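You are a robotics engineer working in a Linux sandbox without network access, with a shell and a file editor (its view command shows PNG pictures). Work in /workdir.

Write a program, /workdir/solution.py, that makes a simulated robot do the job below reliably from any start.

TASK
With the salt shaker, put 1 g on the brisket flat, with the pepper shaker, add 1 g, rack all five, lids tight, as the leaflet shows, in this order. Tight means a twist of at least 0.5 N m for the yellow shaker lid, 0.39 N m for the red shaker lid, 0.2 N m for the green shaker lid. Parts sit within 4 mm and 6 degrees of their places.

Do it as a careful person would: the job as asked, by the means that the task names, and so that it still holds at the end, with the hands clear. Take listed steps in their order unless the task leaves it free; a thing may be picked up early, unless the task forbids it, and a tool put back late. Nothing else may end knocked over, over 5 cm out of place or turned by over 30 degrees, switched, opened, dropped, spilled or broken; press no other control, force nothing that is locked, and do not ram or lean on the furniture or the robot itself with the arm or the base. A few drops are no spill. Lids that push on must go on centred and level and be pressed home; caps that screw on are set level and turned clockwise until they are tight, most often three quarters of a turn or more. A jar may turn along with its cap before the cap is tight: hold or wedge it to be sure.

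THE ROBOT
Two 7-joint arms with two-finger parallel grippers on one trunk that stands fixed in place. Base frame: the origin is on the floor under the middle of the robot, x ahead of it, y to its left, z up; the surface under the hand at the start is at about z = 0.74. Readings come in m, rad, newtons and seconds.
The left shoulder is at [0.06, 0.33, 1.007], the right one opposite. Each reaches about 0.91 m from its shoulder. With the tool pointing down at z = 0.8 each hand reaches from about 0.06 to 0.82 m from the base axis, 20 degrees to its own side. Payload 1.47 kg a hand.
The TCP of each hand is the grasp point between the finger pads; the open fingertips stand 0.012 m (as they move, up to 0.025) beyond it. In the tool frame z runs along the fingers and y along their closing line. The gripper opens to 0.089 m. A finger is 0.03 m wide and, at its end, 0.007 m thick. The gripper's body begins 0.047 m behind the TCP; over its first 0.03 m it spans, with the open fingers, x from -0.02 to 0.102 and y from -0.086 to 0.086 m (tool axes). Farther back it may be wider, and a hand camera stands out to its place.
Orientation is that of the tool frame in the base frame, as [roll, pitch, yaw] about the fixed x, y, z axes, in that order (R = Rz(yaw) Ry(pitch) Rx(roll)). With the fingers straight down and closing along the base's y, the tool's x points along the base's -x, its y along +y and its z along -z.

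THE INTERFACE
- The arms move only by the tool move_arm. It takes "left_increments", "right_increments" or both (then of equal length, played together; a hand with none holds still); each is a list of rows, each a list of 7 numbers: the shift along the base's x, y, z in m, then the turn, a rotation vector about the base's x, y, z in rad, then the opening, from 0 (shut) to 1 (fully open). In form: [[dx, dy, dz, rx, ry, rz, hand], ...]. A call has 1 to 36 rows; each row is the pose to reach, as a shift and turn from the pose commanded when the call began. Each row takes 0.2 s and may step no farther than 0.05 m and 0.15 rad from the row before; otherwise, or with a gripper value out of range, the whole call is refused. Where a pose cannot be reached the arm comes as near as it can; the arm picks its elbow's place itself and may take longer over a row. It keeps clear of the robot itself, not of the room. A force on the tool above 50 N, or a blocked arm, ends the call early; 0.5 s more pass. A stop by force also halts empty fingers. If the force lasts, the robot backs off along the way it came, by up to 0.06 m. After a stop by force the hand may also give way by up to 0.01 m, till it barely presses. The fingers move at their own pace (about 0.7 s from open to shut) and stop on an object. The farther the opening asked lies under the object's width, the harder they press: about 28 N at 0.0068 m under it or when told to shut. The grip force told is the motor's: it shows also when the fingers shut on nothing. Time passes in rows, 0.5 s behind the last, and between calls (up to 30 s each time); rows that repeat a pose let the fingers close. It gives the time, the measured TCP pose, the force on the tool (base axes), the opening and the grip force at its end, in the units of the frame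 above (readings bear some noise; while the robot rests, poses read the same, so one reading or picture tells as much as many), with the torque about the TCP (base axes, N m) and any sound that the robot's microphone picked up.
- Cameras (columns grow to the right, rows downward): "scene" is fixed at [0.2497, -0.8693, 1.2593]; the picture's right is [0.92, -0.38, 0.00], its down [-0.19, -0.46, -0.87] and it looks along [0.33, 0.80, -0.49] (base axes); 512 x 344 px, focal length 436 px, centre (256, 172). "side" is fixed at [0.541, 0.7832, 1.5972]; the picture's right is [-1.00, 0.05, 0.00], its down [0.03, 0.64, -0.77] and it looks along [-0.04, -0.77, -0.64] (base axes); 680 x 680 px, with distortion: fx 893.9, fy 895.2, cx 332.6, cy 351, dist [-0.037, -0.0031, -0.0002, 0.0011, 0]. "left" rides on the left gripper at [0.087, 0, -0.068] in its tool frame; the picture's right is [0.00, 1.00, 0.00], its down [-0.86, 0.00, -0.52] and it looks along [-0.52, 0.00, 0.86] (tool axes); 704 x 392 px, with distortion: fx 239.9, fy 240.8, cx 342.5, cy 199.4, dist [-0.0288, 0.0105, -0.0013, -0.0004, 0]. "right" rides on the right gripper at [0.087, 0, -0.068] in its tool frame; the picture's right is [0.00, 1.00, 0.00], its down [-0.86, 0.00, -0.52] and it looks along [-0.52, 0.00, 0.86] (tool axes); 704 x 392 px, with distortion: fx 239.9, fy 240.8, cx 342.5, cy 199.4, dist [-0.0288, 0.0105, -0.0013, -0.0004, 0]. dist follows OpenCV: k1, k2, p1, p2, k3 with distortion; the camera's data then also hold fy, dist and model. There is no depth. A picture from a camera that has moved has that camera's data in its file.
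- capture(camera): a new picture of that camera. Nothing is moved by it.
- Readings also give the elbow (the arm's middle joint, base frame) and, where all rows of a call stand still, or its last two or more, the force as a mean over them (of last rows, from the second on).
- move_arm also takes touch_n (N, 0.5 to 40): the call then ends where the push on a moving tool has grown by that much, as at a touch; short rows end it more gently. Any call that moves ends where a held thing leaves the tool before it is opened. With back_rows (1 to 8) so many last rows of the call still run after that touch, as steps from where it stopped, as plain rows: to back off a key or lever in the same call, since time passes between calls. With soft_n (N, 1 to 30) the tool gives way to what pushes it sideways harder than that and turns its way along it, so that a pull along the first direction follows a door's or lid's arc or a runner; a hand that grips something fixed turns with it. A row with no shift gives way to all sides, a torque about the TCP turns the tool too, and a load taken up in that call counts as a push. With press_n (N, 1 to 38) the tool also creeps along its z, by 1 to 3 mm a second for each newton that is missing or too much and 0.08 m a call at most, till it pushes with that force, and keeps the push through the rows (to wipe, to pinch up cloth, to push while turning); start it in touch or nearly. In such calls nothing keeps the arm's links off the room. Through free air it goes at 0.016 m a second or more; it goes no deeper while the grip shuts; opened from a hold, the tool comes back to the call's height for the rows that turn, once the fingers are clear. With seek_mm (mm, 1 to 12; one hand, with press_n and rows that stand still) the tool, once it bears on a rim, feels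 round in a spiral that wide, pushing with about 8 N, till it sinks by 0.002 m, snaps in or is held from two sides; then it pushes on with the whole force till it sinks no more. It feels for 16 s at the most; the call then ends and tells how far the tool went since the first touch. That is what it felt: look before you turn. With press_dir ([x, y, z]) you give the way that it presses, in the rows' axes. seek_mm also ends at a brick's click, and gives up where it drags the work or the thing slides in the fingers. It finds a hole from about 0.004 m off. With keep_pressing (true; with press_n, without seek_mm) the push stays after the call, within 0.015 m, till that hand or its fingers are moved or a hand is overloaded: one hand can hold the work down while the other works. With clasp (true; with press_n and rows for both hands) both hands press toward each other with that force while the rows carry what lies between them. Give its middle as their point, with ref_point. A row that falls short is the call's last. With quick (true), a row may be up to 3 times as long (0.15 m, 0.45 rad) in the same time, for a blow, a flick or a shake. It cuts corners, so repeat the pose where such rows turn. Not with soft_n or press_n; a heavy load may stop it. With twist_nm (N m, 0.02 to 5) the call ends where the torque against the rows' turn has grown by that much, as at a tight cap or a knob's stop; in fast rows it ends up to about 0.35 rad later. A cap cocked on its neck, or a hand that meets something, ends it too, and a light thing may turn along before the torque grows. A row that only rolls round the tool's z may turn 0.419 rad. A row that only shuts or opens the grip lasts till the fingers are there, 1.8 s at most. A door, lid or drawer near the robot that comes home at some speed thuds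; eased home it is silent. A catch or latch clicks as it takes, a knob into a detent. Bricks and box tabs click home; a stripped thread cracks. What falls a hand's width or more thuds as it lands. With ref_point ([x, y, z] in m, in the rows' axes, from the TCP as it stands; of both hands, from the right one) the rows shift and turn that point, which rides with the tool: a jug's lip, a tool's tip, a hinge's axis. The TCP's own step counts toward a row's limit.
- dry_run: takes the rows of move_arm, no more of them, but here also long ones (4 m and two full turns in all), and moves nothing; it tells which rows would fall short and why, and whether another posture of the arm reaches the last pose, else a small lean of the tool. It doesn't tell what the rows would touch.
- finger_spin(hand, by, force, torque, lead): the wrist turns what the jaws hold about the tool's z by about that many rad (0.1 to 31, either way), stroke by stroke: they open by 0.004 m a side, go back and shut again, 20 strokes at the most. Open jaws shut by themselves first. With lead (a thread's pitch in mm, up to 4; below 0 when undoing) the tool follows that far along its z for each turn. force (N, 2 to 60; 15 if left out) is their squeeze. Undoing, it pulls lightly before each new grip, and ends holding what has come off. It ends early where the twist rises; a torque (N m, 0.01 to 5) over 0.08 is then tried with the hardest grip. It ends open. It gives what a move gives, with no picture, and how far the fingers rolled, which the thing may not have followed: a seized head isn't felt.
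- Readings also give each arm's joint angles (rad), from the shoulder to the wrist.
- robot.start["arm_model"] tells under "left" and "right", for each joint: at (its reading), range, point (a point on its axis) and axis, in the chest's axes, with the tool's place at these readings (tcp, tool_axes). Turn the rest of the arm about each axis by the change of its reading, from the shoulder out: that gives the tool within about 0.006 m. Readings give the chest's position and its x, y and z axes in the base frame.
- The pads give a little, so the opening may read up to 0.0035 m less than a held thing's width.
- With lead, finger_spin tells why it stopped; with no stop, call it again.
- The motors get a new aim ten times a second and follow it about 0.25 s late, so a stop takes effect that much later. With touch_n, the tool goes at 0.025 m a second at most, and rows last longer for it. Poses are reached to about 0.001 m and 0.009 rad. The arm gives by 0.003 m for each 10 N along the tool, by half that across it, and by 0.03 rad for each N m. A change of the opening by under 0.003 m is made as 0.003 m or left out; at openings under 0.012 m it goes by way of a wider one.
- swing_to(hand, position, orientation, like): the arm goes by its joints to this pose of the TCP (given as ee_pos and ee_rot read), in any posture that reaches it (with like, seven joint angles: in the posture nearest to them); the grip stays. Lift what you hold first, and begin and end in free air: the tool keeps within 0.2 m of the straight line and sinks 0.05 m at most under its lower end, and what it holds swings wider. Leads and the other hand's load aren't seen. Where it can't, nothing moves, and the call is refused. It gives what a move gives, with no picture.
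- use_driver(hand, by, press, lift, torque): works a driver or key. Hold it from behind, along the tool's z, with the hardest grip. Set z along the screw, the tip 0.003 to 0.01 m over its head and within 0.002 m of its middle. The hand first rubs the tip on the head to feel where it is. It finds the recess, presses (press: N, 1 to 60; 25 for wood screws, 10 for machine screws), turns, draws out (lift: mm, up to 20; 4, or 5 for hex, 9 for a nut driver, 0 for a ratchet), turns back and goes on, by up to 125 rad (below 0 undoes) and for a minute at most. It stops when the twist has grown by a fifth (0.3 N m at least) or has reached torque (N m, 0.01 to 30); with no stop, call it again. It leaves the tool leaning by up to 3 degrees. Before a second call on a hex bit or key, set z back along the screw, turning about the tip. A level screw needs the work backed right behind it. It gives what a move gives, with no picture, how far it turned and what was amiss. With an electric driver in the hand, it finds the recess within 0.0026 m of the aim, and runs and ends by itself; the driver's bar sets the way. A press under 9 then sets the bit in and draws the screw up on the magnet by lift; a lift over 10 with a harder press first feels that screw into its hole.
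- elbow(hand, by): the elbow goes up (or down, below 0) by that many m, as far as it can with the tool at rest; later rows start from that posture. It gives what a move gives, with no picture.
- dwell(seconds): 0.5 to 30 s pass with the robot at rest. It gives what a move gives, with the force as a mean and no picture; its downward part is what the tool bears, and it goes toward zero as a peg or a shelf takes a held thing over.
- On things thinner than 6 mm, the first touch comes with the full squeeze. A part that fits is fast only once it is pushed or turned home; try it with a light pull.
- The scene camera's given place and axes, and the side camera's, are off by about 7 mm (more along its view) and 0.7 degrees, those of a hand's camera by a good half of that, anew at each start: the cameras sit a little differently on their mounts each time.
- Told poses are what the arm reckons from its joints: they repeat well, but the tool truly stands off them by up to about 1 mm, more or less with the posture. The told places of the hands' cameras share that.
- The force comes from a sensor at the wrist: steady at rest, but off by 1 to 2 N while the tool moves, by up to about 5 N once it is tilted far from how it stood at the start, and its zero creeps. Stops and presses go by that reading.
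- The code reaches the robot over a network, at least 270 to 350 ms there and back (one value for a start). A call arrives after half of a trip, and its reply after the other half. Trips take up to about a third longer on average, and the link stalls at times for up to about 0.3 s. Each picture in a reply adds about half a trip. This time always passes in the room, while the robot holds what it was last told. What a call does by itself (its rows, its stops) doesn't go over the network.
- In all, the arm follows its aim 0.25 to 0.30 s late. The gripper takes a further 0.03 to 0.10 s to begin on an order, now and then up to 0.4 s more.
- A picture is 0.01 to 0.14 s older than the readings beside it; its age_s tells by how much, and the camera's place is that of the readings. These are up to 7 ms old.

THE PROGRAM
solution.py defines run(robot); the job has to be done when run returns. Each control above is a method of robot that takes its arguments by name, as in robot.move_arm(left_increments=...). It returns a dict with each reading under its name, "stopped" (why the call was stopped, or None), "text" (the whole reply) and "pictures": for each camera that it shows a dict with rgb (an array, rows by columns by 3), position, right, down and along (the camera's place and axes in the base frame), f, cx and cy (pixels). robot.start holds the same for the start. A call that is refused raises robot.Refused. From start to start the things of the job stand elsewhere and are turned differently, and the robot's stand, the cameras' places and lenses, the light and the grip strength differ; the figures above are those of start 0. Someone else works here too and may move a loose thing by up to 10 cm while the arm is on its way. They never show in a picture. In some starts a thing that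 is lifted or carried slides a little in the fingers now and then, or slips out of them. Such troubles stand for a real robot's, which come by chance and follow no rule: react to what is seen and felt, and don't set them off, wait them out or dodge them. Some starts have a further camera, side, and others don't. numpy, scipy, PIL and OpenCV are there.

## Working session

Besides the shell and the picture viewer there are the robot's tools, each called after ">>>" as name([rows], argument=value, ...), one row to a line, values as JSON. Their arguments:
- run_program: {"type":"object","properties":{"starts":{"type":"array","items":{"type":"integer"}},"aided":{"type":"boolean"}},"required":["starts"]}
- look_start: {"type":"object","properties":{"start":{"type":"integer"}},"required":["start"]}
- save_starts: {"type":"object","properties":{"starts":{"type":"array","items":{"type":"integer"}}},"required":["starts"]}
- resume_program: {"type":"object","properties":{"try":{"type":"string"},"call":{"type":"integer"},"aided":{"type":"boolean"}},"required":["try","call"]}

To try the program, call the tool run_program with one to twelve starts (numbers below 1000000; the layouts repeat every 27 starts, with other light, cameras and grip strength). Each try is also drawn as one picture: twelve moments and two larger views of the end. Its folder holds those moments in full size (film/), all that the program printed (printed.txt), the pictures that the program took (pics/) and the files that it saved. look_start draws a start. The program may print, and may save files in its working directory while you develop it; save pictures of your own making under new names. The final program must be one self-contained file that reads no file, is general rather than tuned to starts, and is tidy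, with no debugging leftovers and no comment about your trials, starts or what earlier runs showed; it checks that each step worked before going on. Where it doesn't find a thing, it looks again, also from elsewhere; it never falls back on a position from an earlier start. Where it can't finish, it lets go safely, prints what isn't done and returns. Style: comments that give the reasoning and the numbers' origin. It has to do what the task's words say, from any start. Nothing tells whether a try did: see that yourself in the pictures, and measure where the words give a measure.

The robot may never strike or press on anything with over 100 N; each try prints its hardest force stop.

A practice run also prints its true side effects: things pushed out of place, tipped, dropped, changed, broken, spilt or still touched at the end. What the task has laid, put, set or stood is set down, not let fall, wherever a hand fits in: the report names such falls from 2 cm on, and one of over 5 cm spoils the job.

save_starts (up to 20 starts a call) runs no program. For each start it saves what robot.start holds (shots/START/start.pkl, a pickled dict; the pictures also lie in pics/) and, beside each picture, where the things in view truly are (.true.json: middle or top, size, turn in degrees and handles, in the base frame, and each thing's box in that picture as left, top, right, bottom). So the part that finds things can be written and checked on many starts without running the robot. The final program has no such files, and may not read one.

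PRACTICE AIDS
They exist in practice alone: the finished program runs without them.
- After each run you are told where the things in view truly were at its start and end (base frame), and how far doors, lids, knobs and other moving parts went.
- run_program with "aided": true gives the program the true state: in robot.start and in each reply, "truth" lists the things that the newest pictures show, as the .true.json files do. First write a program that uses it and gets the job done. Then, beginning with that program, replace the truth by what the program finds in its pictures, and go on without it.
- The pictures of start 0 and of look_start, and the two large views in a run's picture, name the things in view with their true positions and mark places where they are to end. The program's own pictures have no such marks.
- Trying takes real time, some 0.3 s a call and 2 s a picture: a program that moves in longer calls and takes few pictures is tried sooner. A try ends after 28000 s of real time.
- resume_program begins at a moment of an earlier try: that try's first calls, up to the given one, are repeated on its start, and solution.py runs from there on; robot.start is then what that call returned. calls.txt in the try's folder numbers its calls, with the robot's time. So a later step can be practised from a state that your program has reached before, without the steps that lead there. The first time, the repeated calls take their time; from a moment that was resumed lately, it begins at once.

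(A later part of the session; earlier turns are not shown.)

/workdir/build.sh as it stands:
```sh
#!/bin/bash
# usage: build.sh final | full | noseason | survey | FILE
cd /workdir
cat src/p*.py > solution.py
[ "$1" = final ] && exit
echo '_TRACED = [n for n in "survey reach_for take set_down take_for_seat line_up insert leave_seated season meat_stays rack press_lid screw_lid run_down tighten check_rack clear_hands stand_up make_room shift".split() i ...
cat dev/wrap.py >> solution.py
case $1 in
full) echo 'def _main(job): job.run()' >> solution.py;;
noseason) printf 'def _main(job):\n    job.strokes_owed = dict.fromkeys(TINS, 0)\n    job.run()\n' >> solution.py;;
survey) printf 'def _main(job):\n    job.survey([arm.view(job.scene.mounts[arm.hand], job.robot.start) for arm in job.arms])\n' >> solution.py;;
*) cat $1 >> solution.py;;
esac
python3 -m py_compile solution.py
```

```bash
cd /workdir; cat src/p3_arm.py; ./build.sh dev/m_dose2.py; echo built
```

```text
# ---------------------------------------------------------------- the arms

ROW_STEP, ROW_TWIST = 0.04, 0.14  # a little under the limits of a row


class Chain:
    """An arm's joints, to tell beforehand which poses it reaches with room to spare."""

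    def __init__(self, model, chest):
        self.rest = np.array(model["at"])
        self.points, self.axes = np.array(model["point"]) + chest, unit(np.array(model["axis"]))
        self.tcp = np.array(model["tcp"]) + chest
        self.tool = Rotation.from_matrix(np.array(model["tool_axes"]).T).as_matrix()
        self.low, self.high = np.array(model["range"]).T + [[0.2], [-0.2]]
        # The elbow is straight at 0.4 rad; near there the arm may flip over and jam.
        self.low[3] = 0.78

    def _links(self, joints):
        spin, shift = np.tile(np.eye(3), (len(joints), 1, 1)), np.zeros((len(joints), 3))
        points, axes = [], []
        for point, axis, angles in zip(self.points, self.axes, (joints - self.rest).T):
            points.append(spin @ point + shift)
            axes.append(spin @ axis)
            spin = spin @ turn(angles[:, None] * axis)
            shift = points[-1] - spin @ point
        return np.array(points), np.array(axes), spin @ self.tcp + shift, spin @ self.tool

    def forward(self, joints):
        """TCPs, tool axes and Jacobians for rows of joint angles; a radian weighs as much as 0.3 m."""
        points, axes, tcp, tool = self._links(joints)
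        return tcp, tool, np.concatenate([np.cross(axes, tcp - points), 0.3 * axes], -1).transpose(1, 2, 0)

    def wrist_points(self, joints):
        """Points on the housing of the sixth joint, which hangs low behind a hand that lies nearly level."""
        points, axes, _, _ = self._links(joints[None])
        return cylinder_points(points[5, 0] + 0.095 * axes[5, 0], 0.045, 0.19, axes[5, 0])

    def solve(self, poses):
        """Joint angles for each pose, elbow up, and whether they reach it."""
        positions, frames = (np.array(part) for part in zip(*poses))
        outward = unit((positions - 0.25 * frames[:, :, 2] - self.points[0]) * LEVEL)
        joints = np.tile([0.0, 0.2, 0.0, 1.6, 0.0, 1.2, 0.0], (len(poses), 1))
        joints[:, 0] = azimuth_of(outward) * np.sign(self.axes[0, 2])
        forearm = np.sign(self.axes[4] @ (self.points[5] - self.points[3]))
        joints[:, 4] = 1.6 * forearm * np.cross(outward, frames[:, :, 2])[:, 2]
        joints[:, 5] -= 1.4 * np.arcsin(np.clip(np.sum(frames[:, :, 2] * outward, 1), -1, 1))
        _, now, jacobian = self.forward(joints)
        joints[:, 6] = np.arctan2(np.sum(np.cross(now[:, :, 0], frames[:, :, 0]) * jacobian[:, 3:, 6] / 0.3, 1),
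                                  np.sum(now[:, :, 0] * frames[:, :, 0], 1))
        for count in range(30):
            tcp, now, jacobian = self.forward(joints)
            error = np.c_[positions - tcp, 0.15 * np.cross(now, frames, axis=1).sum(-1)]
            # The spare joint's worth goes to keeping the elbow over the line from shoulder to wrist.
            tidy = -0.3 * (count < 20) * joints * (np.arange(7) == 2)
            wanted = error / np.maximum(length(error) / 0.12, 1)[:, None] - np.einsum("nij,nj->ni", jacobian, tidy)
            pull = np.linalg.solve(jacobian @ jacobian.transpose(0, 2, 1) + 3e-4 * np.eye(6), wanted[..., None])
            joints = np.clip(joints + tidy + np.einsum("nij,ni->nj", jacobian, pull[..., 0]), self.low, self.high)
        # With the wrist nearly straight, joints 5 and 7 whirl round and run into their ends.
        return joints, (length(error) < 0.0015) & (joints[:, 5] > 0.3)

    def follows(self, poses):
        """Are all these neighbouring poses reached, with no joint having to go the long way round?"""
        joints, reached = self.solve(poses)
        return reached.all() and np.all(np.abs(np.diff(joints, axis=0)) < 1.5)


class Arm:
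    """One arm: its moves, its readings and what it holds."""

    def __init__(self, robot, hand):
        self.robot, self.hand, self.reply = robot, hand, robot.start
        self.chain = Chain(robot.start["arm_model"][hand], np.array(robot.start["chest position"]))
        self.shoulder = self.chain.points[0]
        side = np.sign(self.shoulder[1])
        self.rest_pose = self.shoulder * LEVEL + (0.30, 0.22 * side, 1.06), tool_axes(0.5 * side, 0.0)
        self.resting = False
        self.aim, self.opening = self.pose, FULL_OPEN
        self.load = self.grasp = self.lean = None  # the thing held, its top in the tool frame, the tool's lean to it
        self.way_out = []
        self.gains = self.zero = None

    def reading(self, name):
        return np.array(self.reply[f"{self.hand}_{name}"], float)

    @property
    def pose(self):
        return self.reading("ee_pos"), Rotation.from_euler("xyz", self.reading("ee_rot")).as_matrix()

    @property
    def width(self):
        return float(self.reading("gripper_width"))

    def view(self, mount, reply=None):
        picture = (reply or self.robot.capture(camera=self.hand))["pictures"][self.hand]
        view = View(picture, self.hand, self.pose, self.width, mount, self.gains)
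        self.gains = view.gains if self.gains is None else 0.8 * self.gains + 0.2 * view.gains
        return view

    def _increments(self, rows):
        increments, last = [], np.zeros(3)
        for (position, axes), opening in rows:
            # Past half a turn the rotation vector has to grow on, not to jump to the other side.
            rotvec = rotvec_of(axes @ self.aim[1].T)
            last = min(rotvec, rotvec - 2 * np.pi * unit(rotvec), key=lambda v: length(v - last))
            increments.append(np.r_[position - self.aim[0], last, opening / FULL_OPEN].tolist())
        return {f"{self.hand}_increments": increments}

    def _check_load(self):
        if self.load:
            self.load.top = posed(self.grasp, self.pose)
            if self.width < 2 * self.load.radius - 0.010:
                raise Trouble(f"the {self.forget_load().name} slipped out of the fingers")

    def forget_load(self):
        thing, self.load = self.load, None
        thing.held = False
        if not thing.placed:
            thing.top = at_height(thing.top, BENCH + thing.height)
        return thing

    def play(self, rows, **options):
        """Run rows of (pose, opening).  Tells whether a touch ended them; any other stop is Trouble."""
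        while rows:
            # A call takes 36 rows, and its turns have to stay under half a turn.
            turns = np.array([length(rotvec_of(pose[1] @ self.aim[1].T)) for pose, _ in rows[:36]])
            count = np.argmax(np.append(turns, np.pi) > 2.9)
            batch, rows = rows[:count], rows[count:]
            self.reply = self.robot.move_arm(**self._increments(batch), **options)
            self.aim, self.opening = batch[-1]
            short = "out of reach" in self.reply["text"]
            if short or self.reply["stopped"]:
                self.aim = self.pose
            self._check_load()
            if short or self.reply["stopped"] and "touch_n" not in options:
                raise Trouble(f"the {self.hand} arm stopped: {self.reply['stopped'] or 'out of reach'}")
            if self.reply["stopped"]:
                return True
        return False

    def move(self, path, opening=None, step=ROW_STEP, twist=ROW_TWIST, pressing=False, **options):
        """Go through poses in straight lines, resting a row after each leg so that no corner is cut.

        In free air the way is reckoned from the measured pose, which makes up for the servos'
        offset.  While pressing it is reckoned from the last aim, which keeps the push.
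        """
        if not pressing:
            self.aim = self.pose
        poses = []
        for start, end in zip([self.aim] + path, path):
            leg = between(start, end, step, twist)
            poses += leg + [end] * (len(leg) > 1 or end is path[-1])
        return self.play([(pose, self.opening if opening is None else opening) for pose in poses], **options)

    def can_follow(self, path):
        """Ask the robot whether it would get along these poses from the posture it is in."""
        self.aim = self.pose
        rows = [(pose, self.opening) for pose in along([self.aim] + path, 0.2, 0.7)]
        return "would fall short" not in self.robot.dry_run(**self._increments(rows))["text"]

    def grip(self, opening):
        self.play([(self.aim, opening)])

    def swing(self, pose):
        joints, _ = self.chain.solve([pose])
        self.reply = self.robot.swing_to(hand=self.hand, position=pose[0].tolist(), like=joints[0].tolist(),
                                         orientation=Rotation.from_matrix(pose[1]).as_euler("xyz").tolist())
        self.aim = self.pose
        if self.reply["stopped"]:
            raise Trouble(f"the {self.hand} arm stopped: {self.reply['stopped']}")

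    def _felt(self, count):
        """Force and moment in the tool's axes, as a mean of so many readings at rest."""
        felt = []
        for k in range(count):
            if k:
                self.reply = self.robot.dwell(seconds=0.5)
            felt.append(np.array([self.reading("ft_force"), self.reading("moment")]) @ self.pose[1])
        return np.mean(felt, axis=0)

    def tare(self, count=1):
        self.zero = self._felt(count)

    def wrench(self, point, count=1):
        """The force on the tool and its moment about a point, as grown since the tare."""
        force, moment = (self._felt(count) - self.zero) @ self.pose[1].T
        return force, moment + np.cross(self.pose[0] - point, force)


built
```

```bash
cd /workdir; grep -rn "mean force" runs/*/log.txt dev/*.py 2>/dev/null | head -5; grep -n "def seasonings" -A45 src/p4_plan.py
```

```text
runs/021_start1/log.txt:2:['stopped', 'text', 'time', 'left_ee_pos', 'left_ee_rot', 'left_ft_force', 'left_mean force', 'left_moment', 'left_gripper_width', 'left_grip_force', 'left_joint angles', 'left_elbow', 'right_ee_pos', 'right_ee_rot', 'right_ft_force', 'right_mean force', 'right_moment', 'right_gripper_width', 'right_grip_force', 'right_joint angles', 'right_elbow', 'chest position', 'chest axes', 'truth', 'pictures'] time: 1.7
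runs/021_start1/log.txt:6:left_mean force: [0.0, 0.0, 0.0]
runs/021_start1/log.txt:15:right_mean force: [-0.02, -0.05, 0.01]
dev/base.py:54:        log(tag,h[0],'t',r['time'],'p',r[h+'_ee_pos'],'F',r.get(h+'_mean force',r[h+'_ft_force']),'M',r[h+'_moment'],'w',r[h+'_gripper_width'],r[h+'_grip_force'],('q',np.round(s.q(h),2).tolist()) if tag=='swing' else '',(r['stopped'] or '')[:90],[e[:200] for e in extra if not e.startswith('stopped')] or '')
dev/base.py:96:        b.dwell(h,1); b.dwell(h,t); f1=b.last[h+'_mean force']
207:    def seasonings(self, arm, tin, grasp, lean, start):
208-        """Ways to season from this pose: the path over the meat, and the poses that tip the tin there."""
209-        load = load_points(tin, grasp, lean)
210-        # Held across the arm's line, the wrist stays bent and has its half turn to give.
211-        side = np.sign(np.cross(start[0] - arm.shoulder, start[1][:, 2])[2])
212-        for across in (60, 45, 75, 90):
213-            azimuth = azimuth_of(self.scene.meat - arm.shoulder) + side * across * DEG
214-            poses = tipping(self.scene.meat, lean, azimuth, side)
215-            if (self.gap(poses[::2], np.concatenate([hand_points(0.05), load]), (tin,)) > 0.015
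216-                    and arm.chain.follows(poses[::3])):
217-                path = self.carry(arm, load, start, poses[0], (tin,))
218-                if path:
219-                    yield path, poses
220-
221-    def screwing(self, lid):
222-        """How to screw a racked jar's lid down; or None.
223-
224-        Gives the hold to wedge the jar by, the azimuths between which strokes can run, and
225-        the way to tilt the jar.
226-        """
227-        options = []
228-        for arm in self.arms:
229-            holds = self.holds(arm, lid, lid.top, SCREW_LEANS, every=True)
230-            for lean in SCREW_LEANS:
231-                fan = {round((hold.azimuth - holds[0].azimuth) / AZIMUTH_STEP): hold
232-                       for hold in holds[::-1] if hold.lean == lean}
233-                for (k, hold), side in product(fan.items(), (1, -1)):
234-                    low = high = k
235-                    while high - low < 10 and (low - 1 in fan or high + 1 in fan):
236-                        low, high = (low - 1, high) if low - 1 in fan and (k - low < 5 or high + 1 not in fan) else (
237-                            low, high + 1)
238-                    way = heading(hold.azimuth + side * np.pi / 2 - WEDGE_LEAD)
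239-                    # The wedging push meets the bench 0.08 m from the jar; the caddy must not tip.
240-                    support = sum(self.scene.beside_caddy(lid.top + way * np.arange(0.005, 0.09, 0.01)[:, None]) < 0)
241-                    if high - low >= 2 and support >= 5:
242-                        cost = 0.5 * hold.cost + 2.5 * lean + 0.4 * (9 - support) + 8 / (high - low)
243-                        options.append((cost, hold, (fan[high].azimuth, fan[low].azimuth), way))
244-        best, least = None, np.inf
245-        for cost, hold, span, way in sorted(options, key=lambda option: option[0]):
246-            if cost >= least:
247-                break
248-            poses = [wedged(hold.pose(lid.top), lid.top, way, tilt, twist)
249-                     for tilt in (0.0, 1.15 * WEDGE_TILT) for twist in np.linspace(0, WEDGE_TWIST, 4)]
250-            points = np.concatenate([hand_points(2 * lid.radius), load_points(lid, hold.grasp, hold.lean)])
251-            cost += tightness(self.gap(poses, points, (lid, self.scene.host_of(lid))))
252-            if cost < least and hold.arm.chain.solve(poses)[1].all():
```

>>> run_program(starts=[108,110,113,116,117,121,124,125,126,127,129,131], aided=true)

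```text
start 108: the program ran to its end; ended at 790 s after 300 calls; force stops 0; side effects: none; picture: runs/027_start108/film.png
truly, at the start (base frame, m): salt shaker middle [0.45, -0.261, 0.787], turned 135.0 degrees; brisket flat middle [0.555, -0.491, 0.761]; pepper shaker middle [0.537, -0.258, 0.787], turned 74.0 degrees; spice caddy middle [0.682, -0.221, 0.757], turned -99.0 degrees; garlic shaker middle [0.472, -0.127, 0.79], turned -164.0 degrees; paprika shaker middle [0.669, -0.034, 0.79], turned 176.0 degrees; thyme shaker middle [0.631, 0.137, 0.79], turned 157.0 degrees; white shaker lid middle [0.462, -0.021, 0.748], turned -75.0 degrees; black shaker lid middle [0.554, 0.075, 0.748], turned -86.0 degrees; yellow shaker lid middle [0.772, 0.112, 0.748], turned -88.0 degrees; red shaker lid middle [0.698, 0.059, 0.748], turned -106.0 degrees; green shaker lid middle [0.743, -0.019, 0.748], turned -89.0 degrees; small sheet pan middle [0.563, -0.491, 0.749], turned -99.0 degrees; zucchini slice middle [0.598, 0.63, 0.76], turned 7.0 degrees; skewer pan middle [0.613, 0.48, 0.752], turned -90.0 degrees
truly, at the end (base frame, m): salt shaker middle [0.454, -0.266, 0.787], turned 130.0 degrees; brisket flat middle [0.555, -0.491, 0.761]; pepper shaker middle [0.537, -0.258, 0.787], turned 74.0 degrees; spice caddy middle [0.682, -0.221, 0.757], turned -99.0 degrees; garlic shaker middle [0.472, -0.127, 0.79], turned -164.0 degrees; paprika shaker middle [0.669, -0.034, 0.79], turned 176.0 degrees; thyme shaker middle [0.631, 0.137, 0.79], turned 157.0 degrees; white shaker lid middle [0.462, -0.021, 0.748], turned -75.0 degrees; black shaker lid middle [0.554, 0.075, 0.748], turned -86.0 degrees; yellow shaker lid middle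 [0.772, 0.112, 0.748], turned -88.0 degrees; red shaker lid middle [0.698, 0.059, 0.748], turned -106.0 degrees; green shaker lid middle [0.743, -0.019, 0.748], turned -89.0 degrees; small sheet pan middle [0.563, -0.491, 0.749], turned -99.0 degrees; zucchini slice middle [0.598, 0.63, 0.76], turned 7.0 degrees; skewer pan middle [0.613, 0.48, 0.752], turned -90.0 degrees; white prep board middle [0.635, 0.705, 0.744], turned -90.0 degrees

start 110: the program ran to its end; ended at 830 s after 309 calls; force stops 0; side effects: none; picture: runs/027_start110/film.png
truly, at the start (base frame, m): salt shaker middle [0.496, -0.147, 0.787], turned 70.0 degrees; brisket flat middle [0.543, -0.41, 0.761]; pepper shaker middle [0.438, -0.011, 0.787], turned -125.0 degrees; spice caddy middle [0.699, -0.162, 0.757], turned -87.0 degrees; garlic shaker middle [0.541, -0.063, 0.79], turned -93.0 degrees; paprika shaker middle [0.859, 0.158, 0.79], turned 127.0 degrees; thyme shaker middle [0.407, 0.09, 0.79], turned 131.0 degrees; white shaker lid middle [0.548, 0.017, 0.748], turned -80.0 degrees; black shaker lid middle [0.576, 0.119, 0.748], turned -92.0 degrees; yellow shaker lid middle [0.768, 0.097, 0.748], turned -93.0 degrees; red shaker lid middle [0.698, 0.106, 0.748], turned -93.0 degrees; green shaker lid middle [0.681, 0.011, 0.748], turned -90.0 degrees; small sheet pan middle [0.55, -0.409, 0.749], turned -89.0 degrees; skewer crown middle [0.615, 0.33, 0.757], turned -90.0 degrees; steel skewer middle [0.715, 0.256, 0.818], turned -90.0 degrees; steel skewer middle [0.715, 0.318, 0.818], turned -90.0 degrees
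truly, at the end (base frame, m): salt shaker middle [0.496, -0.147, 0.787], turned 70.0 degrees; brisket flat middle [0.543, -0.41, 0.761]; pepper shaker middle [0.446, -0.009, 0.787], turned -125.0 degrees; spice caddy middle [0.699, -0.162, 0.757], turned -87.0 degrees; garlic shaker middle [0.541, -0.063, 0.79], turned -93.0 degrees; paprika shaker middle [0.859, 0.158, 0.79], turned 127.0 degrees; thyme shaker middle [0.407, 0.09, 0.79], turned 131.0 degrees; white shaker lid middle [0.548, 0.017, 0.748], turned -80.0 degrees; black shaker lid middle [0.576, 0.119, 0.748], turned -92.0 degrees; yellow shaker lid middle [0.768, 0.097, 0.748], turned -93.0 degrees; red shaker lid middle [0.698, 0.106, 0.748], turned -93.0 degrees; green shaker lid middle [0.681, 0.011, 0.748], turned -90.0 degrees; zucchini slice middle [0.598, 0.68, 0.76], turned 7.0 degrees; skewer pan middle [0.613, 0.53, 0.752], turned -90.0 degrees; steel skewer middle [0.715, 0.256, 0.818], turned -90.0 degrees; skewer crown middle [0.615, 0.33, 0.757], turned -90.0 degrees

start 113: the program ran to its end; ended at 832 s after 316 calls; force stops 0; side effects: none; picture: runs/027_start113/film.png
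truly, at the start (base frame, m): salt shaker middle [0.586, -0.112, 0.787], turned -36.0 degrees; brisket flat middle [0.661, -0.391, 0.761]; pepper shaker middle [0.49, -0.039, 0.787], turned -128.0 degrees; spice caddy middle [0.728, -0.114, 0.757], turned -98.0 degrees; garlic shaker middle [0.495, 0.121, 0.79], turned -98.0 degrees; paprika shaker middle [0.486, -0.125, 0.79], turned -33.0 degrees; thyme shaker middle [0.686, 0.28, 0.79], turned -20.0 degrees; white shaker lid middle [0.58, 0.075, 0.748], turned -90.0 degrees; black shaker lid middle [0.63, 0.16, 0.748], turned -90.0 degrees; yellow shaker lid middle [0.738, 0.057, 0.748], turned -108.0 degrees; red shaker lid middle [0.716, 0.156, 0.748], turned -91.0 degrees; green shaker lid middle [0.82, 0.122, 0.748], turned -86.0 degrees; skewer crown middle [0.665, 0.38, 0.757], turned -90.0 degrees; small sheet pan middle [0.669, -0.389, 0.749], turned -91.0 degrees
truly, at the end (base frame, m): salt shaker middle [0.472, -0.248, 0.787], turned -36.0 degrees; brisket flat middle [0.661, -0.391, 0.761]; pepper shaker middle [0.49, -0.039, 0.787], turned -128.0 degrees; spice caddy middle [0.728, -0.114, 0.757], turned -98.0 degrees; garlic shaker middle [0.495, 0.121, 0.79], turned -98.0 degrees; paprika shaker middle [0.486, -0.125, 0.79], turned -33.0 degrees; thyme shaker middle [0.686, 0.28, 0.79], turned -20.0 degrees; white shaker lid middle [0.58, 0.075, 0.748], turned -90.0 degrees; black shaker lid middle [0.63, 0.16, 0.748], turned -90.0 degrees; yellow shaker lid middle [0.738, 0.057, 0.748], turned -108.0 degrees; red shaker lid middle [0.716, 0.156, 0.748], turned -91.0 degrees; green shaker lid middle [0.82, 0.122, 0.748], turned -86.0 degrees; small sheet pan middle [0.669, -0.389, 0.749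], turned -91.0 degrees; skewer pan middle [0.663, 0.58, 0.752], turned -90.0 degrees

start 116: the program ran to its end; ended at 821 s after 305 calls; force stops 0; side effects: none; picture: runs/027_start116/film.png
truly, at the start (base frame, m): salt shaker middle [0.381, -0.12, 0.787], turned 97.0 degrees; brisket flat middle [0.565, -0.401, 0.761]; pepper shaker middle [0.519, -0.205, 0.787], turned 149.0 degrees; spice caddy middle [0.694, -0.107, 0.757], turned -96.0 degrees; garlic shaker middle [0.465, 0.055, 0.79], turned -155.0 degrees; paprika shaker middle [0.579, 0.26, 0.79], turned -59.0 degrees; thyme shaker middle [0.819, 0.167, 0.79], turned 174.0 degrees; white shaker lid middle [0.548, 0.058, 0.748], turned -113.0 degrees; black shaker lid middle [0.562, 0.16, 0.748], turned -90.0 degrees; yellow shaker lid middle [0.71, 0.234, 0.748], turned -69.0 degrees; red shaker lid middle [0.657, 0.145, 0.748], turned -113.0 degrees; green shaker lid middle [0.753, 0.081, 0.748], turned -84.0 degrees; small sheet pan middle [0.573, -0.4, 0.749], turned -93.0 degrees; skewer crown middle [0.615, 0.38, 0.757], turned -90.0 degrees; steel skewer middle [0.715, 0.306, 0.818], turned -90.0 degrees
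truly, at the end (base frame, m): salt shaker middle [0.381, -0.12, 0.787], turned 97.0 degrees; brisket flat middle [0.565, -0.401, 0.761]; pepper shaker middle [0.518, -0.211, 0.787], turned 136.0 degrees; spice caddy middle [0.694, -0.107, 0.757], turned -96.0 degrees; garlic shaker middle [0.465, 0.055, 0.79], turned -155.0 degrees; paprika shaker middle [0.579, 0.26, 0.79], turned -59.0 degrees; thyme shaker middle [0.819, 0.167, 0.79], turned 174.0 degrees; white shaker lid middle [0.548, 0.058, 0.748], turned -113.0 degrees; black shaker lid middle [0.562, 0.16, 0.748], turned -90.0 degrees; yellow shaker lid middle [0.71, 0.234, 0.748], turned -69.0 degrees; red shaker lid middle [0.657, 0.145, 0.748], turned -113.0 degrees; green shaker lid middle [0.753, 0.081, 0.748], turned -84.0 degrees; small sheet pan middle [0.573, -0.4, 0.749], turned -93.0 degrees; leaflet middle [0.896, -0.15, 0.873], turned -90.0 degrees; skewer crown middle [0.615, 0.38, 0.757], turned -90.0 degrees

start 117: the program ran to its end; ended at 838 s after 316 calls; force stops 0; side effects: none; picture: runs/027_start117/film.png
truly, at the start (base frame, m): salt shaker middle [0.502, -0.04, 0.787], turned 37.0 degrees; brisket flat middle [0.615, -0.344, 0.761]; pepper shaker middle [0.465, -0.162, 0.787], turned 49.0 degrees; spice caddy middle [0.693, -0.052, 0.757], turned -94.0 degrees; garlic shaker middle [0.454, 0.052, 0.79], turned -116.0 degrees; paprika shaker middle [0.672, 0.171, 0.79], turned -125.0 degrees; thyme shaker middle [0.787, 0.297, 0.79], turned -18.0 degrees; white shaker lid middle [0.575, 0.113, 0.748], turned -100.0 degrees; black shaker lid middle [0.517, 0.198, 0.748], turned -77.0 degrees; yellow shaker lid middle [0.745, 0.21, 0.748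], turned -90.0 degrees; red shaker lid middle [0.662, 0.239, 0.748], turned -79.0 degrees; green shaker lid middle [0.836, 0.144, 0.748], turned -84.0 degrees; small sheet pan middle [0.623, -0.343, 0.749], turned -93.0 degrees; skewer crown middle [0.615, 0.43, 0.757], turned -90.0 degrees; steel skewer middle [0.715, 0.356, 0.818], turned -90.0 degrees; steel skewer middle [0.715, 0.418, 0.818], turned -90.0 degrees
truly, at the end (base frame, m): salt shaker middle [0.496, -0.045, 0.787], turned 43.0 degrees; brisket flat middle [0.615, -0.344, 0.761]; pepper shaker middle [0.465, -0.162, 0.787], turned 49.0 degrees; spice caddy middle [0.693, -0.052, 0.757], turned -94.0 degrees; garlic shaker middle [0.454, 0.052, 0.79], turned -116.0 degrees; paprika shaker middle [0.672, 0.171, 0.79], turned -125.0 degrees; thyme shaker middle [0.787, 0.297, 0.79], turned -18.0 degrees; white shaker lid middle [0.575, 0.113, 0.748], turned -100.0 degrees; black shaker lid middle [0.517, 0.198, 0.748], turned -77.0 degrees; yellow shaker lid middle [0.745, 0.21, 0.748], turned -90.0 degrees; red shaker lid middle [0.662, 0.239, 0.748], turned -79.0 degrees; green shaker lid middle [0.836, 0.144, 0.748], turned -84.0 degrees; small sheet pan middle [0.623, -0.343, 0.749], turned -93.0 degrees; skewer crown middle [0.615, 0.43, 0.757], turned -90.0 degrees; skewer pan middle [0.613, 0.63, 0.752], turned -90.0 degrees; leaflet middle [0.894, -0.126, 0.873], turned -91.0 degrees

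start 121: the program ran to its end; ended at 867 s after 321 calls; force stops 0; side effects: none; picture: runs/027_start121/film.png
truly, at the start (base frame, m): salt shaker middle [0.451, -0.075, 0.787], turned -15.0 degrees; brisket flat middle [0.619, -0.472, 0.761]; pepper shaker middle [0.488, -0.304, 0.787], turned 163.0 degrees; spice caddy middle [0.661, -0.199, 0.757], turned -72.0 degrees; garlic shaker middle [0.497, 0.094, 0.79], turned 171.0 degrees; paprika shaker middle [0.495, -0.229, 0.79], turned -93.0 degrees; thyme shaker middle [0.621, -0.025, 0.79], turned 7.0 degrees; white shaker lid middle [0.519, -0.018, 0.748], turned -104.0 degrees; black shaker lid middle [0.584, 0.062, 0.748], turned -89.0 degrees; yellow shaker lid middle [0.74, 0.13, 0.748], turned -81.0 degrees; red shaker lid middle [0.665, 0.047, 0.748], turned -94.0 degrees; green shaker lid middle [0.77, -0.022, 0.748], turned -90.0 degrees; small sheet pan middle [0.627, -0.47, 0.749], turned -86.0 degrees; skewer crown middle [0.615, 0.28, 0.757], turned -90.0 degrees
truly, at the end (base frame, m): salt shaker middle [0.451, -0.075, 0.787], turned -15.0 degrees; brisket flat middle [0.619, -0.472, 0.761]; pepper shaker middle [0.425, -0.305, 0.787], turned 124.0 degrees; spice caddy middle [0.661, -0.199, 0.757], turned -72.0 degrees; garlic shaker middle [0.497, 0.094, 0.79], turned 171.0 degrees; paprika shaker middle [0.495, -0.229, 0.79], turned -93.0 degrees; thyme shaker middle [0.621, -0.025, 0.79], turned 7.0 degrees; white shaker lid middle [0.519, -0.018, 0.748], turned -104.0 degrees; black shaker lid middle [0.584, 0.062, 0.748], turned -89.0 degrees; yellow shaker lid middle [0.74, 0.13, 0.748], turned -81.0 degrees; red shaker lid middle [0.665, 0.047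, 0.748], turned -94.0 degrees; green shaker lid middle [0.77, -0.022, 0.748], turned -90.0 degrees; small sheet pan middle [0.627, -0.47, 0.749], turned -86.0 degrees; white prep board middle [0.635, 0.705, 0.744], turned -90.0 degrees

start 124: the program ran to its end; ended at 818 s after 300 calls; force stops 0; side effects: none; picture: runs/027_start124/film.png
truly, at the start (base frame, m): salt shaker middle [0.412, -0.064, 0.787], turned 3.0 degrees; brisket flat middle [0.661, -0.404, 0.761]; pepper shaker middle [0.466, -0.318, 0.787], turned -159.0 degrees; spice caddy middle [0.69, -0.114, 0.757], turned -108.0 degrees; garlic shaker middle [0.566, 0.234, 0.79], turned -104.0 degrees; paprika shaker middle [0.532, -0.169, 0.79], turned 176.0 degrees; thyme shaker middle [0.876, 0.157, 0.79], turned 151.0 degrees; white shaker lid middle [0.534, 0.011, 0.748], turned -114.0 degrees; black shaker lid middle [0.546, 0.1, 0.748], turned -83.0 degrees; yellow shaker lid middle [0.687, 0.075, 0.748], turned -116.0 degrees; red shaker lid middle [0.667, 0.167, 0.748], turned -82.0 degrees; green shaker lid middle [0.804, 0.073, 0.748], turned -81.0 degrees; skewer pan middle [0.663, 0.58, 0.752], turned -90.0 degrees; zucchini slice middle [0.648, 0.73, 0.76], turned 7.0 degrees; skewer crown middle [0.665, 0.38, 0.757], turned -90.0 degrees; white prep board middle [0.685, 0.805, 0.744], turned -90.0 degrees
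truly, at the end (base frame, m): salt shaker middle [0.423, -0.073, 0.787], turned 21.0 degrees; brisket flat middle [0.661, -0.404, 0.761]; pepper shaker middle [0.466, -0.318, 0.787], turned -159.0 degrees; spice caddy middle [0.69, -0.114, 0.757], turned -108.0 degrees; garlic shaker middle [0.566, 0.234, 0.79], turned -104.0 degrees; paprika shaker middle [0.532, -0.169, 0.79], turned 176.0 degrees; thyme shaker middle [0.876, 0.157, 0.79], turned 151.0 degrees; white shaker lid middle [0.534, 0.011, 0.748], turned -114.0 degrees; black shaker lid middle [0.546, 0.1, 0.748], turned -83.0 degrees; yellow shaker lid middle [0.687, 0.075, 0.748], turned -116.0 degrees; red shaker lid middle [0.667, 0.167, 0.748], turned -82.0 degrees; green shaker lid middle [0.804, 0.073, 0.748], turned -81.0 degrees; skewer pan middle [0.663, 0.58, 0.752], turned -90.0 degrees

start 125: the program ran to its end; ended at 823 s after 309 calls; force stops 0; side effects: none; picture: runs/027_start125/film.png
truly, at the start (base frame, m): salt shaker middle [0.546, -0.113, 0.787], turned -54.0 degrees; brisket flat middle [0.624, -0.424, 0.761]; pepper shaker middle [0.356, -0.155, 0.787], turned 124.0 degrees; spice caddy middle [0.69, -0.164, 0.757], turned -85.0 degrees; garlic shaker middle [0.442, -0.018, 0.79], turned -162.0 degrees; paprika shaker middle [0.678, 0.017, 0.79], turned 11.0 degrees; thyme shaker middle [0.652, 0.199, 0.79], turned 91.0 degrees; white shaker lid middle [0.522, -0.013, 0.748], turned -73.0 degrees; black shaker lid middle [0.582, 0.113, 0.748], turned -105.0 degrees; yellow shaker lid middle [0.77, 0.111, 0.748], turned -95.0 degrees; red shaker lid middle [0.674, 0.126, 0.748], turned -96.0 degrees; green shaker lid middle [0.77, 0.028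, 0.748], turned -90.0 degrees; skewer crown middle [0.615, 0.33, 0.757], turned -90.0 degrees; steel skewer middle [0.715, 0.256, 0.818], turned -90.0 degrees; steel skewer middle [0.715, 0.318, 0.818], turned -90.0 degrees; small sheet pan middle [0.631, -0.422, 0.749], turned -90.0 degrees
truly, at the end (base frame, m): salt shaker middle [0.546, -0.113, 0.787], turned -54.0 degrees; brisket flat middle [0.624, -0.424, 0.761]; pepper shaker middle [0.354, -0.152, 0.787], turned 136.0 degrees; spice caddy middle [0.69, -0.164, 0.757], turned -85.0 degrees; garlic shaker middle [0.442, -0.018, 0.79], turned -162.0 degrees; paprika shaker middle [0.678, 0.017, 0.79], turned 11.0 degrees; thyme shaker middle [0.652, 0.199, 0.79], turned 91.0 degrees; white shaker lid middle [0.522, -0.013, 0.748], turned -73.0 degrees; black shaker lid middle [0.582, 0.113, 0.748], turned -105.0 degrees; yellow shaker lid middle [0.77, 0.111, 0.748], turned -95.0 degrees; red shaker lid middle [0.674, 0.126, 0.748], turned -96.0 degrees; green shaker lid middle [0.77, 0.028, 0.748], turned -90.0 degrees; skewer pan middle [0.613, 0.53, 0.752], turned -90.0 degrees

start 126: the program ran to its end; ended at 792 s after 300 calls; force stops 0; side effects: none; picture: runs/027_start126/film.png
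truly, at the start (base frame, m): salt shaker middle [0.479, -0.113, 0.787], turned 6.0 degrees; brisket flat middle [0.632, -0.335, 0.761]; pepper shaker middle [0.499, 0.069, 0.787], turned -123.0 degrees; spice caddy middle [0.677, -0.083, 0.757], turned -86.0 degrees; garlic shaker middle [0.647, 0.311, 0.79], turned 144.0 degrees; paprika shaker middle [0.413, 0.172, 0.79], turned 159.0 degrees; thyme shaker middle [0.387, 0.023, 0.79], turned 124.0 degrees; white shaker lid middle [0.618, 0.115, 0.748], turned -99.0 degrees; black shaker lid middle [0.532, 0.243, 0.748], turned -83.0 degrees; yellow shaker lid middle [0.737, 0.259, 0.748], turned -72.0 degrees; red shaker lid middle [0.646, 0.197, 0.748], turned -97.0 degrees; green shaker lid middle [0.753, 0.132, 0.748], turned -99.0 degrees; small sheet pan middle [0.64, -0.334, 0.749], turned -92.0 degrees; skewer crown middle [0.615, 0.43, 0.757], turned -90.0 degrees; steel skewer middle [0.715, 0.356, 0.818], turned -90.0 degrees
truly, at the end (base frame, m): salt shaker middle [0.493, -0.116, 0.787], turned -3.0 degrees; brisket flat middle [0.632, -0.335, 0.761]; pepper shaker middle [0.499, 0.069, 0.787], turned -123.0 degrees; spice caddy middle [0.677, -0.083, 0.757], turned -86.0 degrees; garlic shaker middle [0.647, 0.311, 0.79], turned 144.0 degrees; paprika shaker middle [0.413, 0.172, 0.79], turned 159.0 degrees; thyme shaker middle [0.387, 0.023, 0.79], turned 124.0 degrees; white shaker lid middle [0.618, 0.115, 0.748], turned -99.0 degrees; black shaker lid middle [0.532, 0.243, 0.748], turned -83.0 degrees; yellow shaker lid middle [0.737, 0.259, 0.748], turned -72.0 degrees; red shaker lid middle [0.646, 0.197, 0.748], turned -97.0 degrees; green shaker lid middle [0.753, 0.132, 0.748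], turned -99.0 degrees; small sheet pan middle [0.64, -0.334, 0.749], turned -92.0 degrees; skewer crown middle [0.615, 0.43, 0.757], turned -90.0 degrees; skewer pan middle [0.613, 0.63, 0.752], turned -90.0 degrees; leaflet middle [0.898, -0.096, 0.873], turned -90.0 degrees

start 127: the program ran to its end; ended at 818 s after 305 calls; force stops 0; side effects: none; picture: runs/027_start127/film.png
truly, at the start (base frame, m): salt shaker middle [0.404, -0.257, 0.787], turned 177.0 degrees; brisket flat middle [0.625, -0.422, 0.761]; pepper shaker middle [0.605, 0.032, 0.787], turned -122.0 degrees; spice caddy middle [0.677, -0.163, 0.757], turned -93.0 degrees; garlic shaker middle [0.461, -0.126, 0.79], turned 27.0 degrees; paprika shaker middle [0.434, 0.034, 0.79], turned 0.0 degrees; thyme shaker middle [0.774, 0.099, 0.79], turned 154.0 degrees; white shaker lid middle [0.519, -0.011, 0.748], turned -100.0 degrees; black shaker lid middle [0.564, 0.108, 0.748], turned -88.0 degrees; yellow shaker lid middle [0.735, 0.189, 0.748], turned -81.0 degrees; red shaker lid middle [0.65, 0.156, 0.748], turned -90.0 degrees; green shaker lid middle [0.716, 0.005, 0.748], turned -96.0 degrees; skewer crown middle [0.615, 0.33, 0.757], turned -90.0 degrees; steel skewer middle [0.715, 0.256, 0.818], turned -90.0 degrees; steel skewer middle [0.715, 0.318, 0.818], turned -90.0 degrees; small sheet pan middle [0.633, -0.42, 0.749], turned -83.0 degrees
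truly, at the end (base frame, m): salt shaker middle [0.404, -0.257, 0.787], turned 177.0 degrees; brisket flat middle [0.625, -0.422, 0.761]; pepper shaker middle [0.619, 0.021, 0.787], turned -117.0 degrees; spice caddy middle [0.677, -0.163, 0.757], turned -93.0 degrees; garlic shaker middle [0.461, -0.126, 0.79], turned 27.0 degrees; paprika shaker middle [0.434, 0.034, 0.79], turned 0.0 degrees; thyme shaker middle [0.774, 0.099, 0.79], turned 154.0 degrees; white shaker lid middle [0.519, -0.011, 0.748], turned -100.0 degrees; black shaker lid middle [0.564, 0.108, 0.748], turned -88.0 degrees; yellow shaker lid middle [0.735, 0.189, 0.748], turned -81.0 degrees; red shaker lid middle [0.65, 0.156, 0.748], turned -90.0 degrees; green shaker lid middle [0.716, 0.005, 0.748], turned -96.0 degrees; steel skewer middle [0.715, 0.256, 0.818], turned -90.0 degrees; steel skewer middle [0.715, 0.318, 0.818], turned -90.0 degrees; skewer crown middle [0.615, 0.33, 0.757], turned -90.0 degrees; leaflet middle [0.896, -0.2, 0.873], turned -90.0 degrees

start 129: the program ran to its end; ended at 384 s after 151 calls; force stops 0; side effects: none; picture: runs/027_start129/film.png
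truly, at the start (base frame, m): salt shaker middle [0.445, 0.011, 0.787], turned -65.0 degrees; brisket flat middle [0.55, -0.393, 0.761]; pepper shaker middle [0.516, -0.133, 0.787], turned -108.0 degrees; spice caddy middle [0.698, -0.11, 0.757], turned -96.0 degrees; garlic shaker middle [0.559, -0.006, 0.79], turned -162.0 degrees; paprika shaker middle [0.42, -0.183, 0.79], turned -55.0 degrees; thyme shaker middle [0.473, 0.207, 0.79], turned 104.0 degrees; white shaker lid middle [0.57, 0.074, 0.748], turned -103.0 degrees; black shaker lid middle [0.563, 0.161, 0.748], turned -85.0 degrees; yellow shaker lid middle [0.779, 0.159, 0.748], turned -97.0 degrees; red shaker lid middle [0.654, 0.085, 0.748], turned -89.0 degrees; green shaker lid middle [0.763, 0.066, 0.748], turned -103.0 degrees; skewer crown middle [0.615, 0.38, 0.757], turned -90.0 degrees; small sheet pan middle [0.558, -0.393, 0.749], turned -96.0 degrees; steel skewer middle [0.715, 0.306, 0.818], turned -90.0 degrees; steel skewer middle [0.715, 0.368, 0.818], turned -90.0 degrees
truly, at the end (base frame, m): salt shaker middle [0.466, 0.015, 0.787], turned -64.0 degrees; brisket flat middle [0.55, -0.393, 0.761]; pepper shaker middle [0.516, -0.133, 0.787], turned -108.0 degrees; spice caddy middle [0.698, -0.11, 0.757], turned -96.0 degrees; garlic shaker middle [0.559, -0.006, 0.79], turned -162.0 degrees; paprika shaker middle [0.42, -0.183, 0.79], turned -55.0 degrees; thyme shaker middle [0.473, 0.207, 0.79], turned 104.0 degrees; white shaker lid middle [0.57, 0.074, 0.748], turned -103.0 degrees; black shaker lid middle [0.563, 0.161, 0.748], turned -85.0 degrees; yellow shaker lid middle [0.779, 0.159, 0.748], turned -97.0 degrees; red shaker lid middle [0.654, 0.085, 0.748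], turned -89.0 degrees; green shaker lid middle [0.763, 0.066, 0.748], turned -103.0 degrees; skewer pan middle [0.613, 0.58, 0.752], turned -90.0 degrees; zucchini slice middle [0.598, 0.73, 0.76], turned 7.0 degrees; skewer crown middle [0.615, 0.38, 0.757], turned -90.0 degrees; steel skewer middle [0.715, 0.306, 0.818], turned -90.0 degrees
CRASH ck_load
    raise Trouble(f"the {self.forget_load().name} slipped out of the fingers")
<run_path>.Trouble: the salt shaker slipped out of the fingers

start 131: the program ran to its end; ended at 887 s after 325 calls; force stops 0; side effects: none; picture: runs/027_start131/film.png
truly, at the start (base frame, m): salt shaker middle [0.363, -0.149, 0.787], turned 118.0 degrees; brisket flat middle [0.543, -0.412, 0.761]; pepper shaker middle [0.47, -0.21, 0.787], turned 71.0 degrees; spice caddy middle [0.691, -0.169, 0.757], turned -95.0 degrees; garlic shaker middle [0.533, -0.063, 0.79], turned -78.0 degrees; paprika shaker middle [0.694, 0.132, 0.79], turned 94.0 degrees; thyme shaker middle [0.611, 0.02, 0.79], turned -5.0 degrees; white shaker lid middle [0.439, -0.028, 0.748], turned -74.0 degrees; black shaker lid middle [0.507, 0.16, 0.748], turned -78.0 degrees; yellow shaker lid middle [0.762, 0.116, 0.748], turned -96.0 degrees; red shaker lid middle [0.701, 0.032, 0.748], turned -91.0 degrees; green shaker lid middle [0.77, 0.028, 0.748], turned -90.0 degrees; zucchini slice middle [0.598, 0.68, 0.76], turned 7.0 degrees; skewer pan middle [0.613, 0.53, 0.752], turned -90.0 degrees; white prep board middle [0.635, 0.755, 0.744], turned -90.0 degrees; small sheet pan middle [0.551, -0.411, 0.749], turned -89.0 degrees
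truly, at the end (base frame, m): salt shaker middle [0.363, -0.149, 0.787], turned 118.0 degrees; brisket flat middle [0.543, -0.412, 0.761]; pepper shaker middle [0.523, -0.231, 0.787], turned 71.0 degrees; spice caddy middle [0.691, -0.169, 0.757], turned -95.0 degrees; garlic shaker middle [0.533, -0.063, 0.79], turned -78.0 degrees; paprika shaker middle [0.694, 0.132, 0.79], turned 94.0 degrees; thyme shaker middle [0.611, 0.02, 0.79], turned -5.0 degrees; white shaker lid middle [0.439, -0.028, 0.748], turned -74.0 degrees; black shaker lid middle [0.507, 0.16, 0.748], turned -78.0 degrees; yellow shaker lid middle [0.762, 0.116, 0.748], turned -96.0 degrees; red shaker lid middle [0.701, 0.032, 0.748], turned -91.0 degrees; green shaker lid middle [0.77, 0.028, 0.748], turned -90.0 degrees; small sheet pan middle [0.551, -0.411, 0.749], turned -89.0 degrees; leaflet middle [0.896, -0.2, 0.873], turned -90.0 degrees; zucchini slice middle [0.598, 0.68, 0.76], turned 7.0 degrees; skewer pan middle [0.613, 0.53, 0.752], turned -90.0 degrees
```

```bash
cd /workdir; for d in runs/027_*; do echo $d; grep DOSE $d/log.txt | grep -v "strokes\|closeup" | cut -c1-220; done
```

```text
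runs/027_start108
DOSE colour white
DOSE weights [1.84, 1.565, 2.03, 1.605, 2.14, 1.885, 1.68, 1.8, 1.65, 1.71, 1.68, 1.89, 1.75, 1.62] mean 1.7746 se 0.0447 wall 373
DOSE weights [1.66, 1.785, 1.805, 1.4, 1.995, 1.835, 1.7, 1.835, 1.815, 2.03, 1.625, 1.93, 1.795, 2.07] mean 1.8057 se 0.0471 wall 1457
runs/027_start110
DOSE colour black
DOSE weights [1.01, 0.915, 1.095, 1.135, 1.305, 0.955, 1.005, 0.98, 1.255, 1.03, 1.26, 1.15, 1.235, 1.02] mean 1.0964 se 0.0341 wall 374
DOSE weights [1.03, 0.9, 1.13, 0.835, 1.04, 1.05, 1.09, 0.965, 0.94, 0.94, 1.12, 0.88, 1.08, 1.05] mean 1.0036 se 0.0249 wall 2410
runs/027_start113
DOSE colour white
DOSE weights [1.94, 2.015, 1.805, 1.86, 1.88, 1.585, 1.77, 1.59, 1.72, 1.725, 1.99, 1.9, 1.575, 1.83] mean 1.7989 se 0.039 wall 448
DOSE weights [1.67, 1.775, 1.455, 1.61, 2.035, 1.935, 1.635, 1.925, 1.825, 1.74, 1.625, 1.6, 1.795, 1.46] mean 1.7204 se 0.0463 wall 1550
runs/027_start116
DOSE colour black
DOSE weights [1.11, 1.09, 1.08, 1.095, 0.545, 1.08, 1.185, 1.005, 1.165, 1.03, 1.15, 1.045, 1.145, 1.045] mean 1.055 se 0.0417 wall 353
DOSE weights [1.04, 0.97, 1.045, 1.035, 0.98, 0.875, 1.04, 0.97, 1.045, 0.875, 1.02, 0.99, 0.965, 0.985] mean 0.9882 se 0.0152 wall 2216
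runs/027_start117
DOSE colour white
DOSE weights [1.88, 1.88, 1.86, 1.995, 1.655, 1.78, 1.785, 1.795, 1.945, 1.815, 1.68, 1.99, 1.84, 1.79] mean 1.835 se 0.027 wall 452
DOSE weights [1.66, 1.76, 1.94, 1.675, 1.7, 1.685, 1.79, 1.74, 1.725, 1.57, 1.575, 1.87, 1.71, 1.8] mean 1.7286 se 0.0271 wall 1402
runs/027_start121
DOSE colour black
DOSE weights [1.03, 1.16, 1.125, 1.03, 1.15, 1.1, 0.98, 1.18, 1.12, 0.935, 1.135, 1.105, 1.085, 1.02] mean 1.0825 se 0.0194 wall 446
DOSE weights [1.0, 1.115, 0.985, 0.97, 1.075, 1.02, 0.885, 1.12, 1.035, 1.015, 1.06, 0.705, 1.01, 0.94] mean 0.9954 se 0.0281 wall 1992
runs/027_start124
DOSE colour white
DOSE weights [1.82, 2.01, 1.715, 1.625, 1.755, 1.86, 1.775, 1.925, 1.625, 1.885, 1.94, 1.76, 1.65, 1.895] mean 1.8029 se 0.0327 wall 358
DOSE weights [2.03, 2.085, 1.695, 2.0, 1.515, 1.935, 1.63, 1.69, 1.89, 1.725, 1.755, 1.745, 1.8, 1.645] mean 1.7957 se 0.045 wall 1458
runs/027_start125
DOSE colour black
DOSE weights [1.05, 1.105, 1.08, 1.055, 1.01, 1.15, 1.095, 1.04, 1.125, 0.825, 0.985, 1.16, 1.08, 1.04] mean 1.0571 se 0.0223 wall 362
DOSE weights [1.02, 0.97, 0.95, 1.09, 1.04, 0.9, 1.095, 0.995, 1.01, 0.935, 1.12, 0.925, 1.13, 1.035] mean 1.0154 se 0.0199 wall 2016
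runs/027_start126
DOSE colour white
DOSE weights [1.84, 1.855, 1.94, 1.755, 1.68, 1.865, 1.76, 1.66, 1.77, 1.585, 1.855, 1.765, 1.85, 1.77] mean 1.7821 se 0.0253 wall 378
DOSE weights [1.77, 1.885, 1.87, 1.695, 1.675, 1.8, 1.66, 1.675, 1.735, 1.96, 1.75, 1.865, 1.82, 1.765] mean 1.7804 se 0.0243 wall 1420
runs/027_start127
DOSE colour black
DOSE weights [1.07, 1.085, 1.125, 1.045, 1.065, 1.275, 0.975, 1.115, 1.075, 1.03, 1.23, 0.685, 0.9, 1.395] mean 1.0764 se 0.0449 wall 352
DOSE weights [1.04, 1.21, 0.92, 1.24, 0.92, 1.07, 1.01, 1.11, 0.98, 1.34, 0.975, 1.07, 0.89, 1.165] mean 1.0671 se 0.0356 wall 1833
runs/027_start129
DOSE colour white
DOSE weights [1.85, 1.82, 1.7, 1.82, 1.895, 2.08, 1.97, 1.785, 1.785, 1.795, 2.01, 1.845, 1.82, 1.815] mean 1.8564 se 0.027 wall 378
runs/027_start131
DOSE colour black
DOSE weights [1.07, 1.17, 1.08, 1.07, 1.12, 1.08, 1.065, 1.105, 1.06, 1.155, 1.175, 1.105, 1.005, 1.14] mean 1.1 se 0.0128 wall 468
DOSE weights [0.93, 1.015, 1.015, 0.965, 0.985, 0.94, 1.005, 1.115, 0.92, 1.045, 0.885, 1.085, 1.02, 0.97] mean 0.9925 se 0.0171 wall 2223
```

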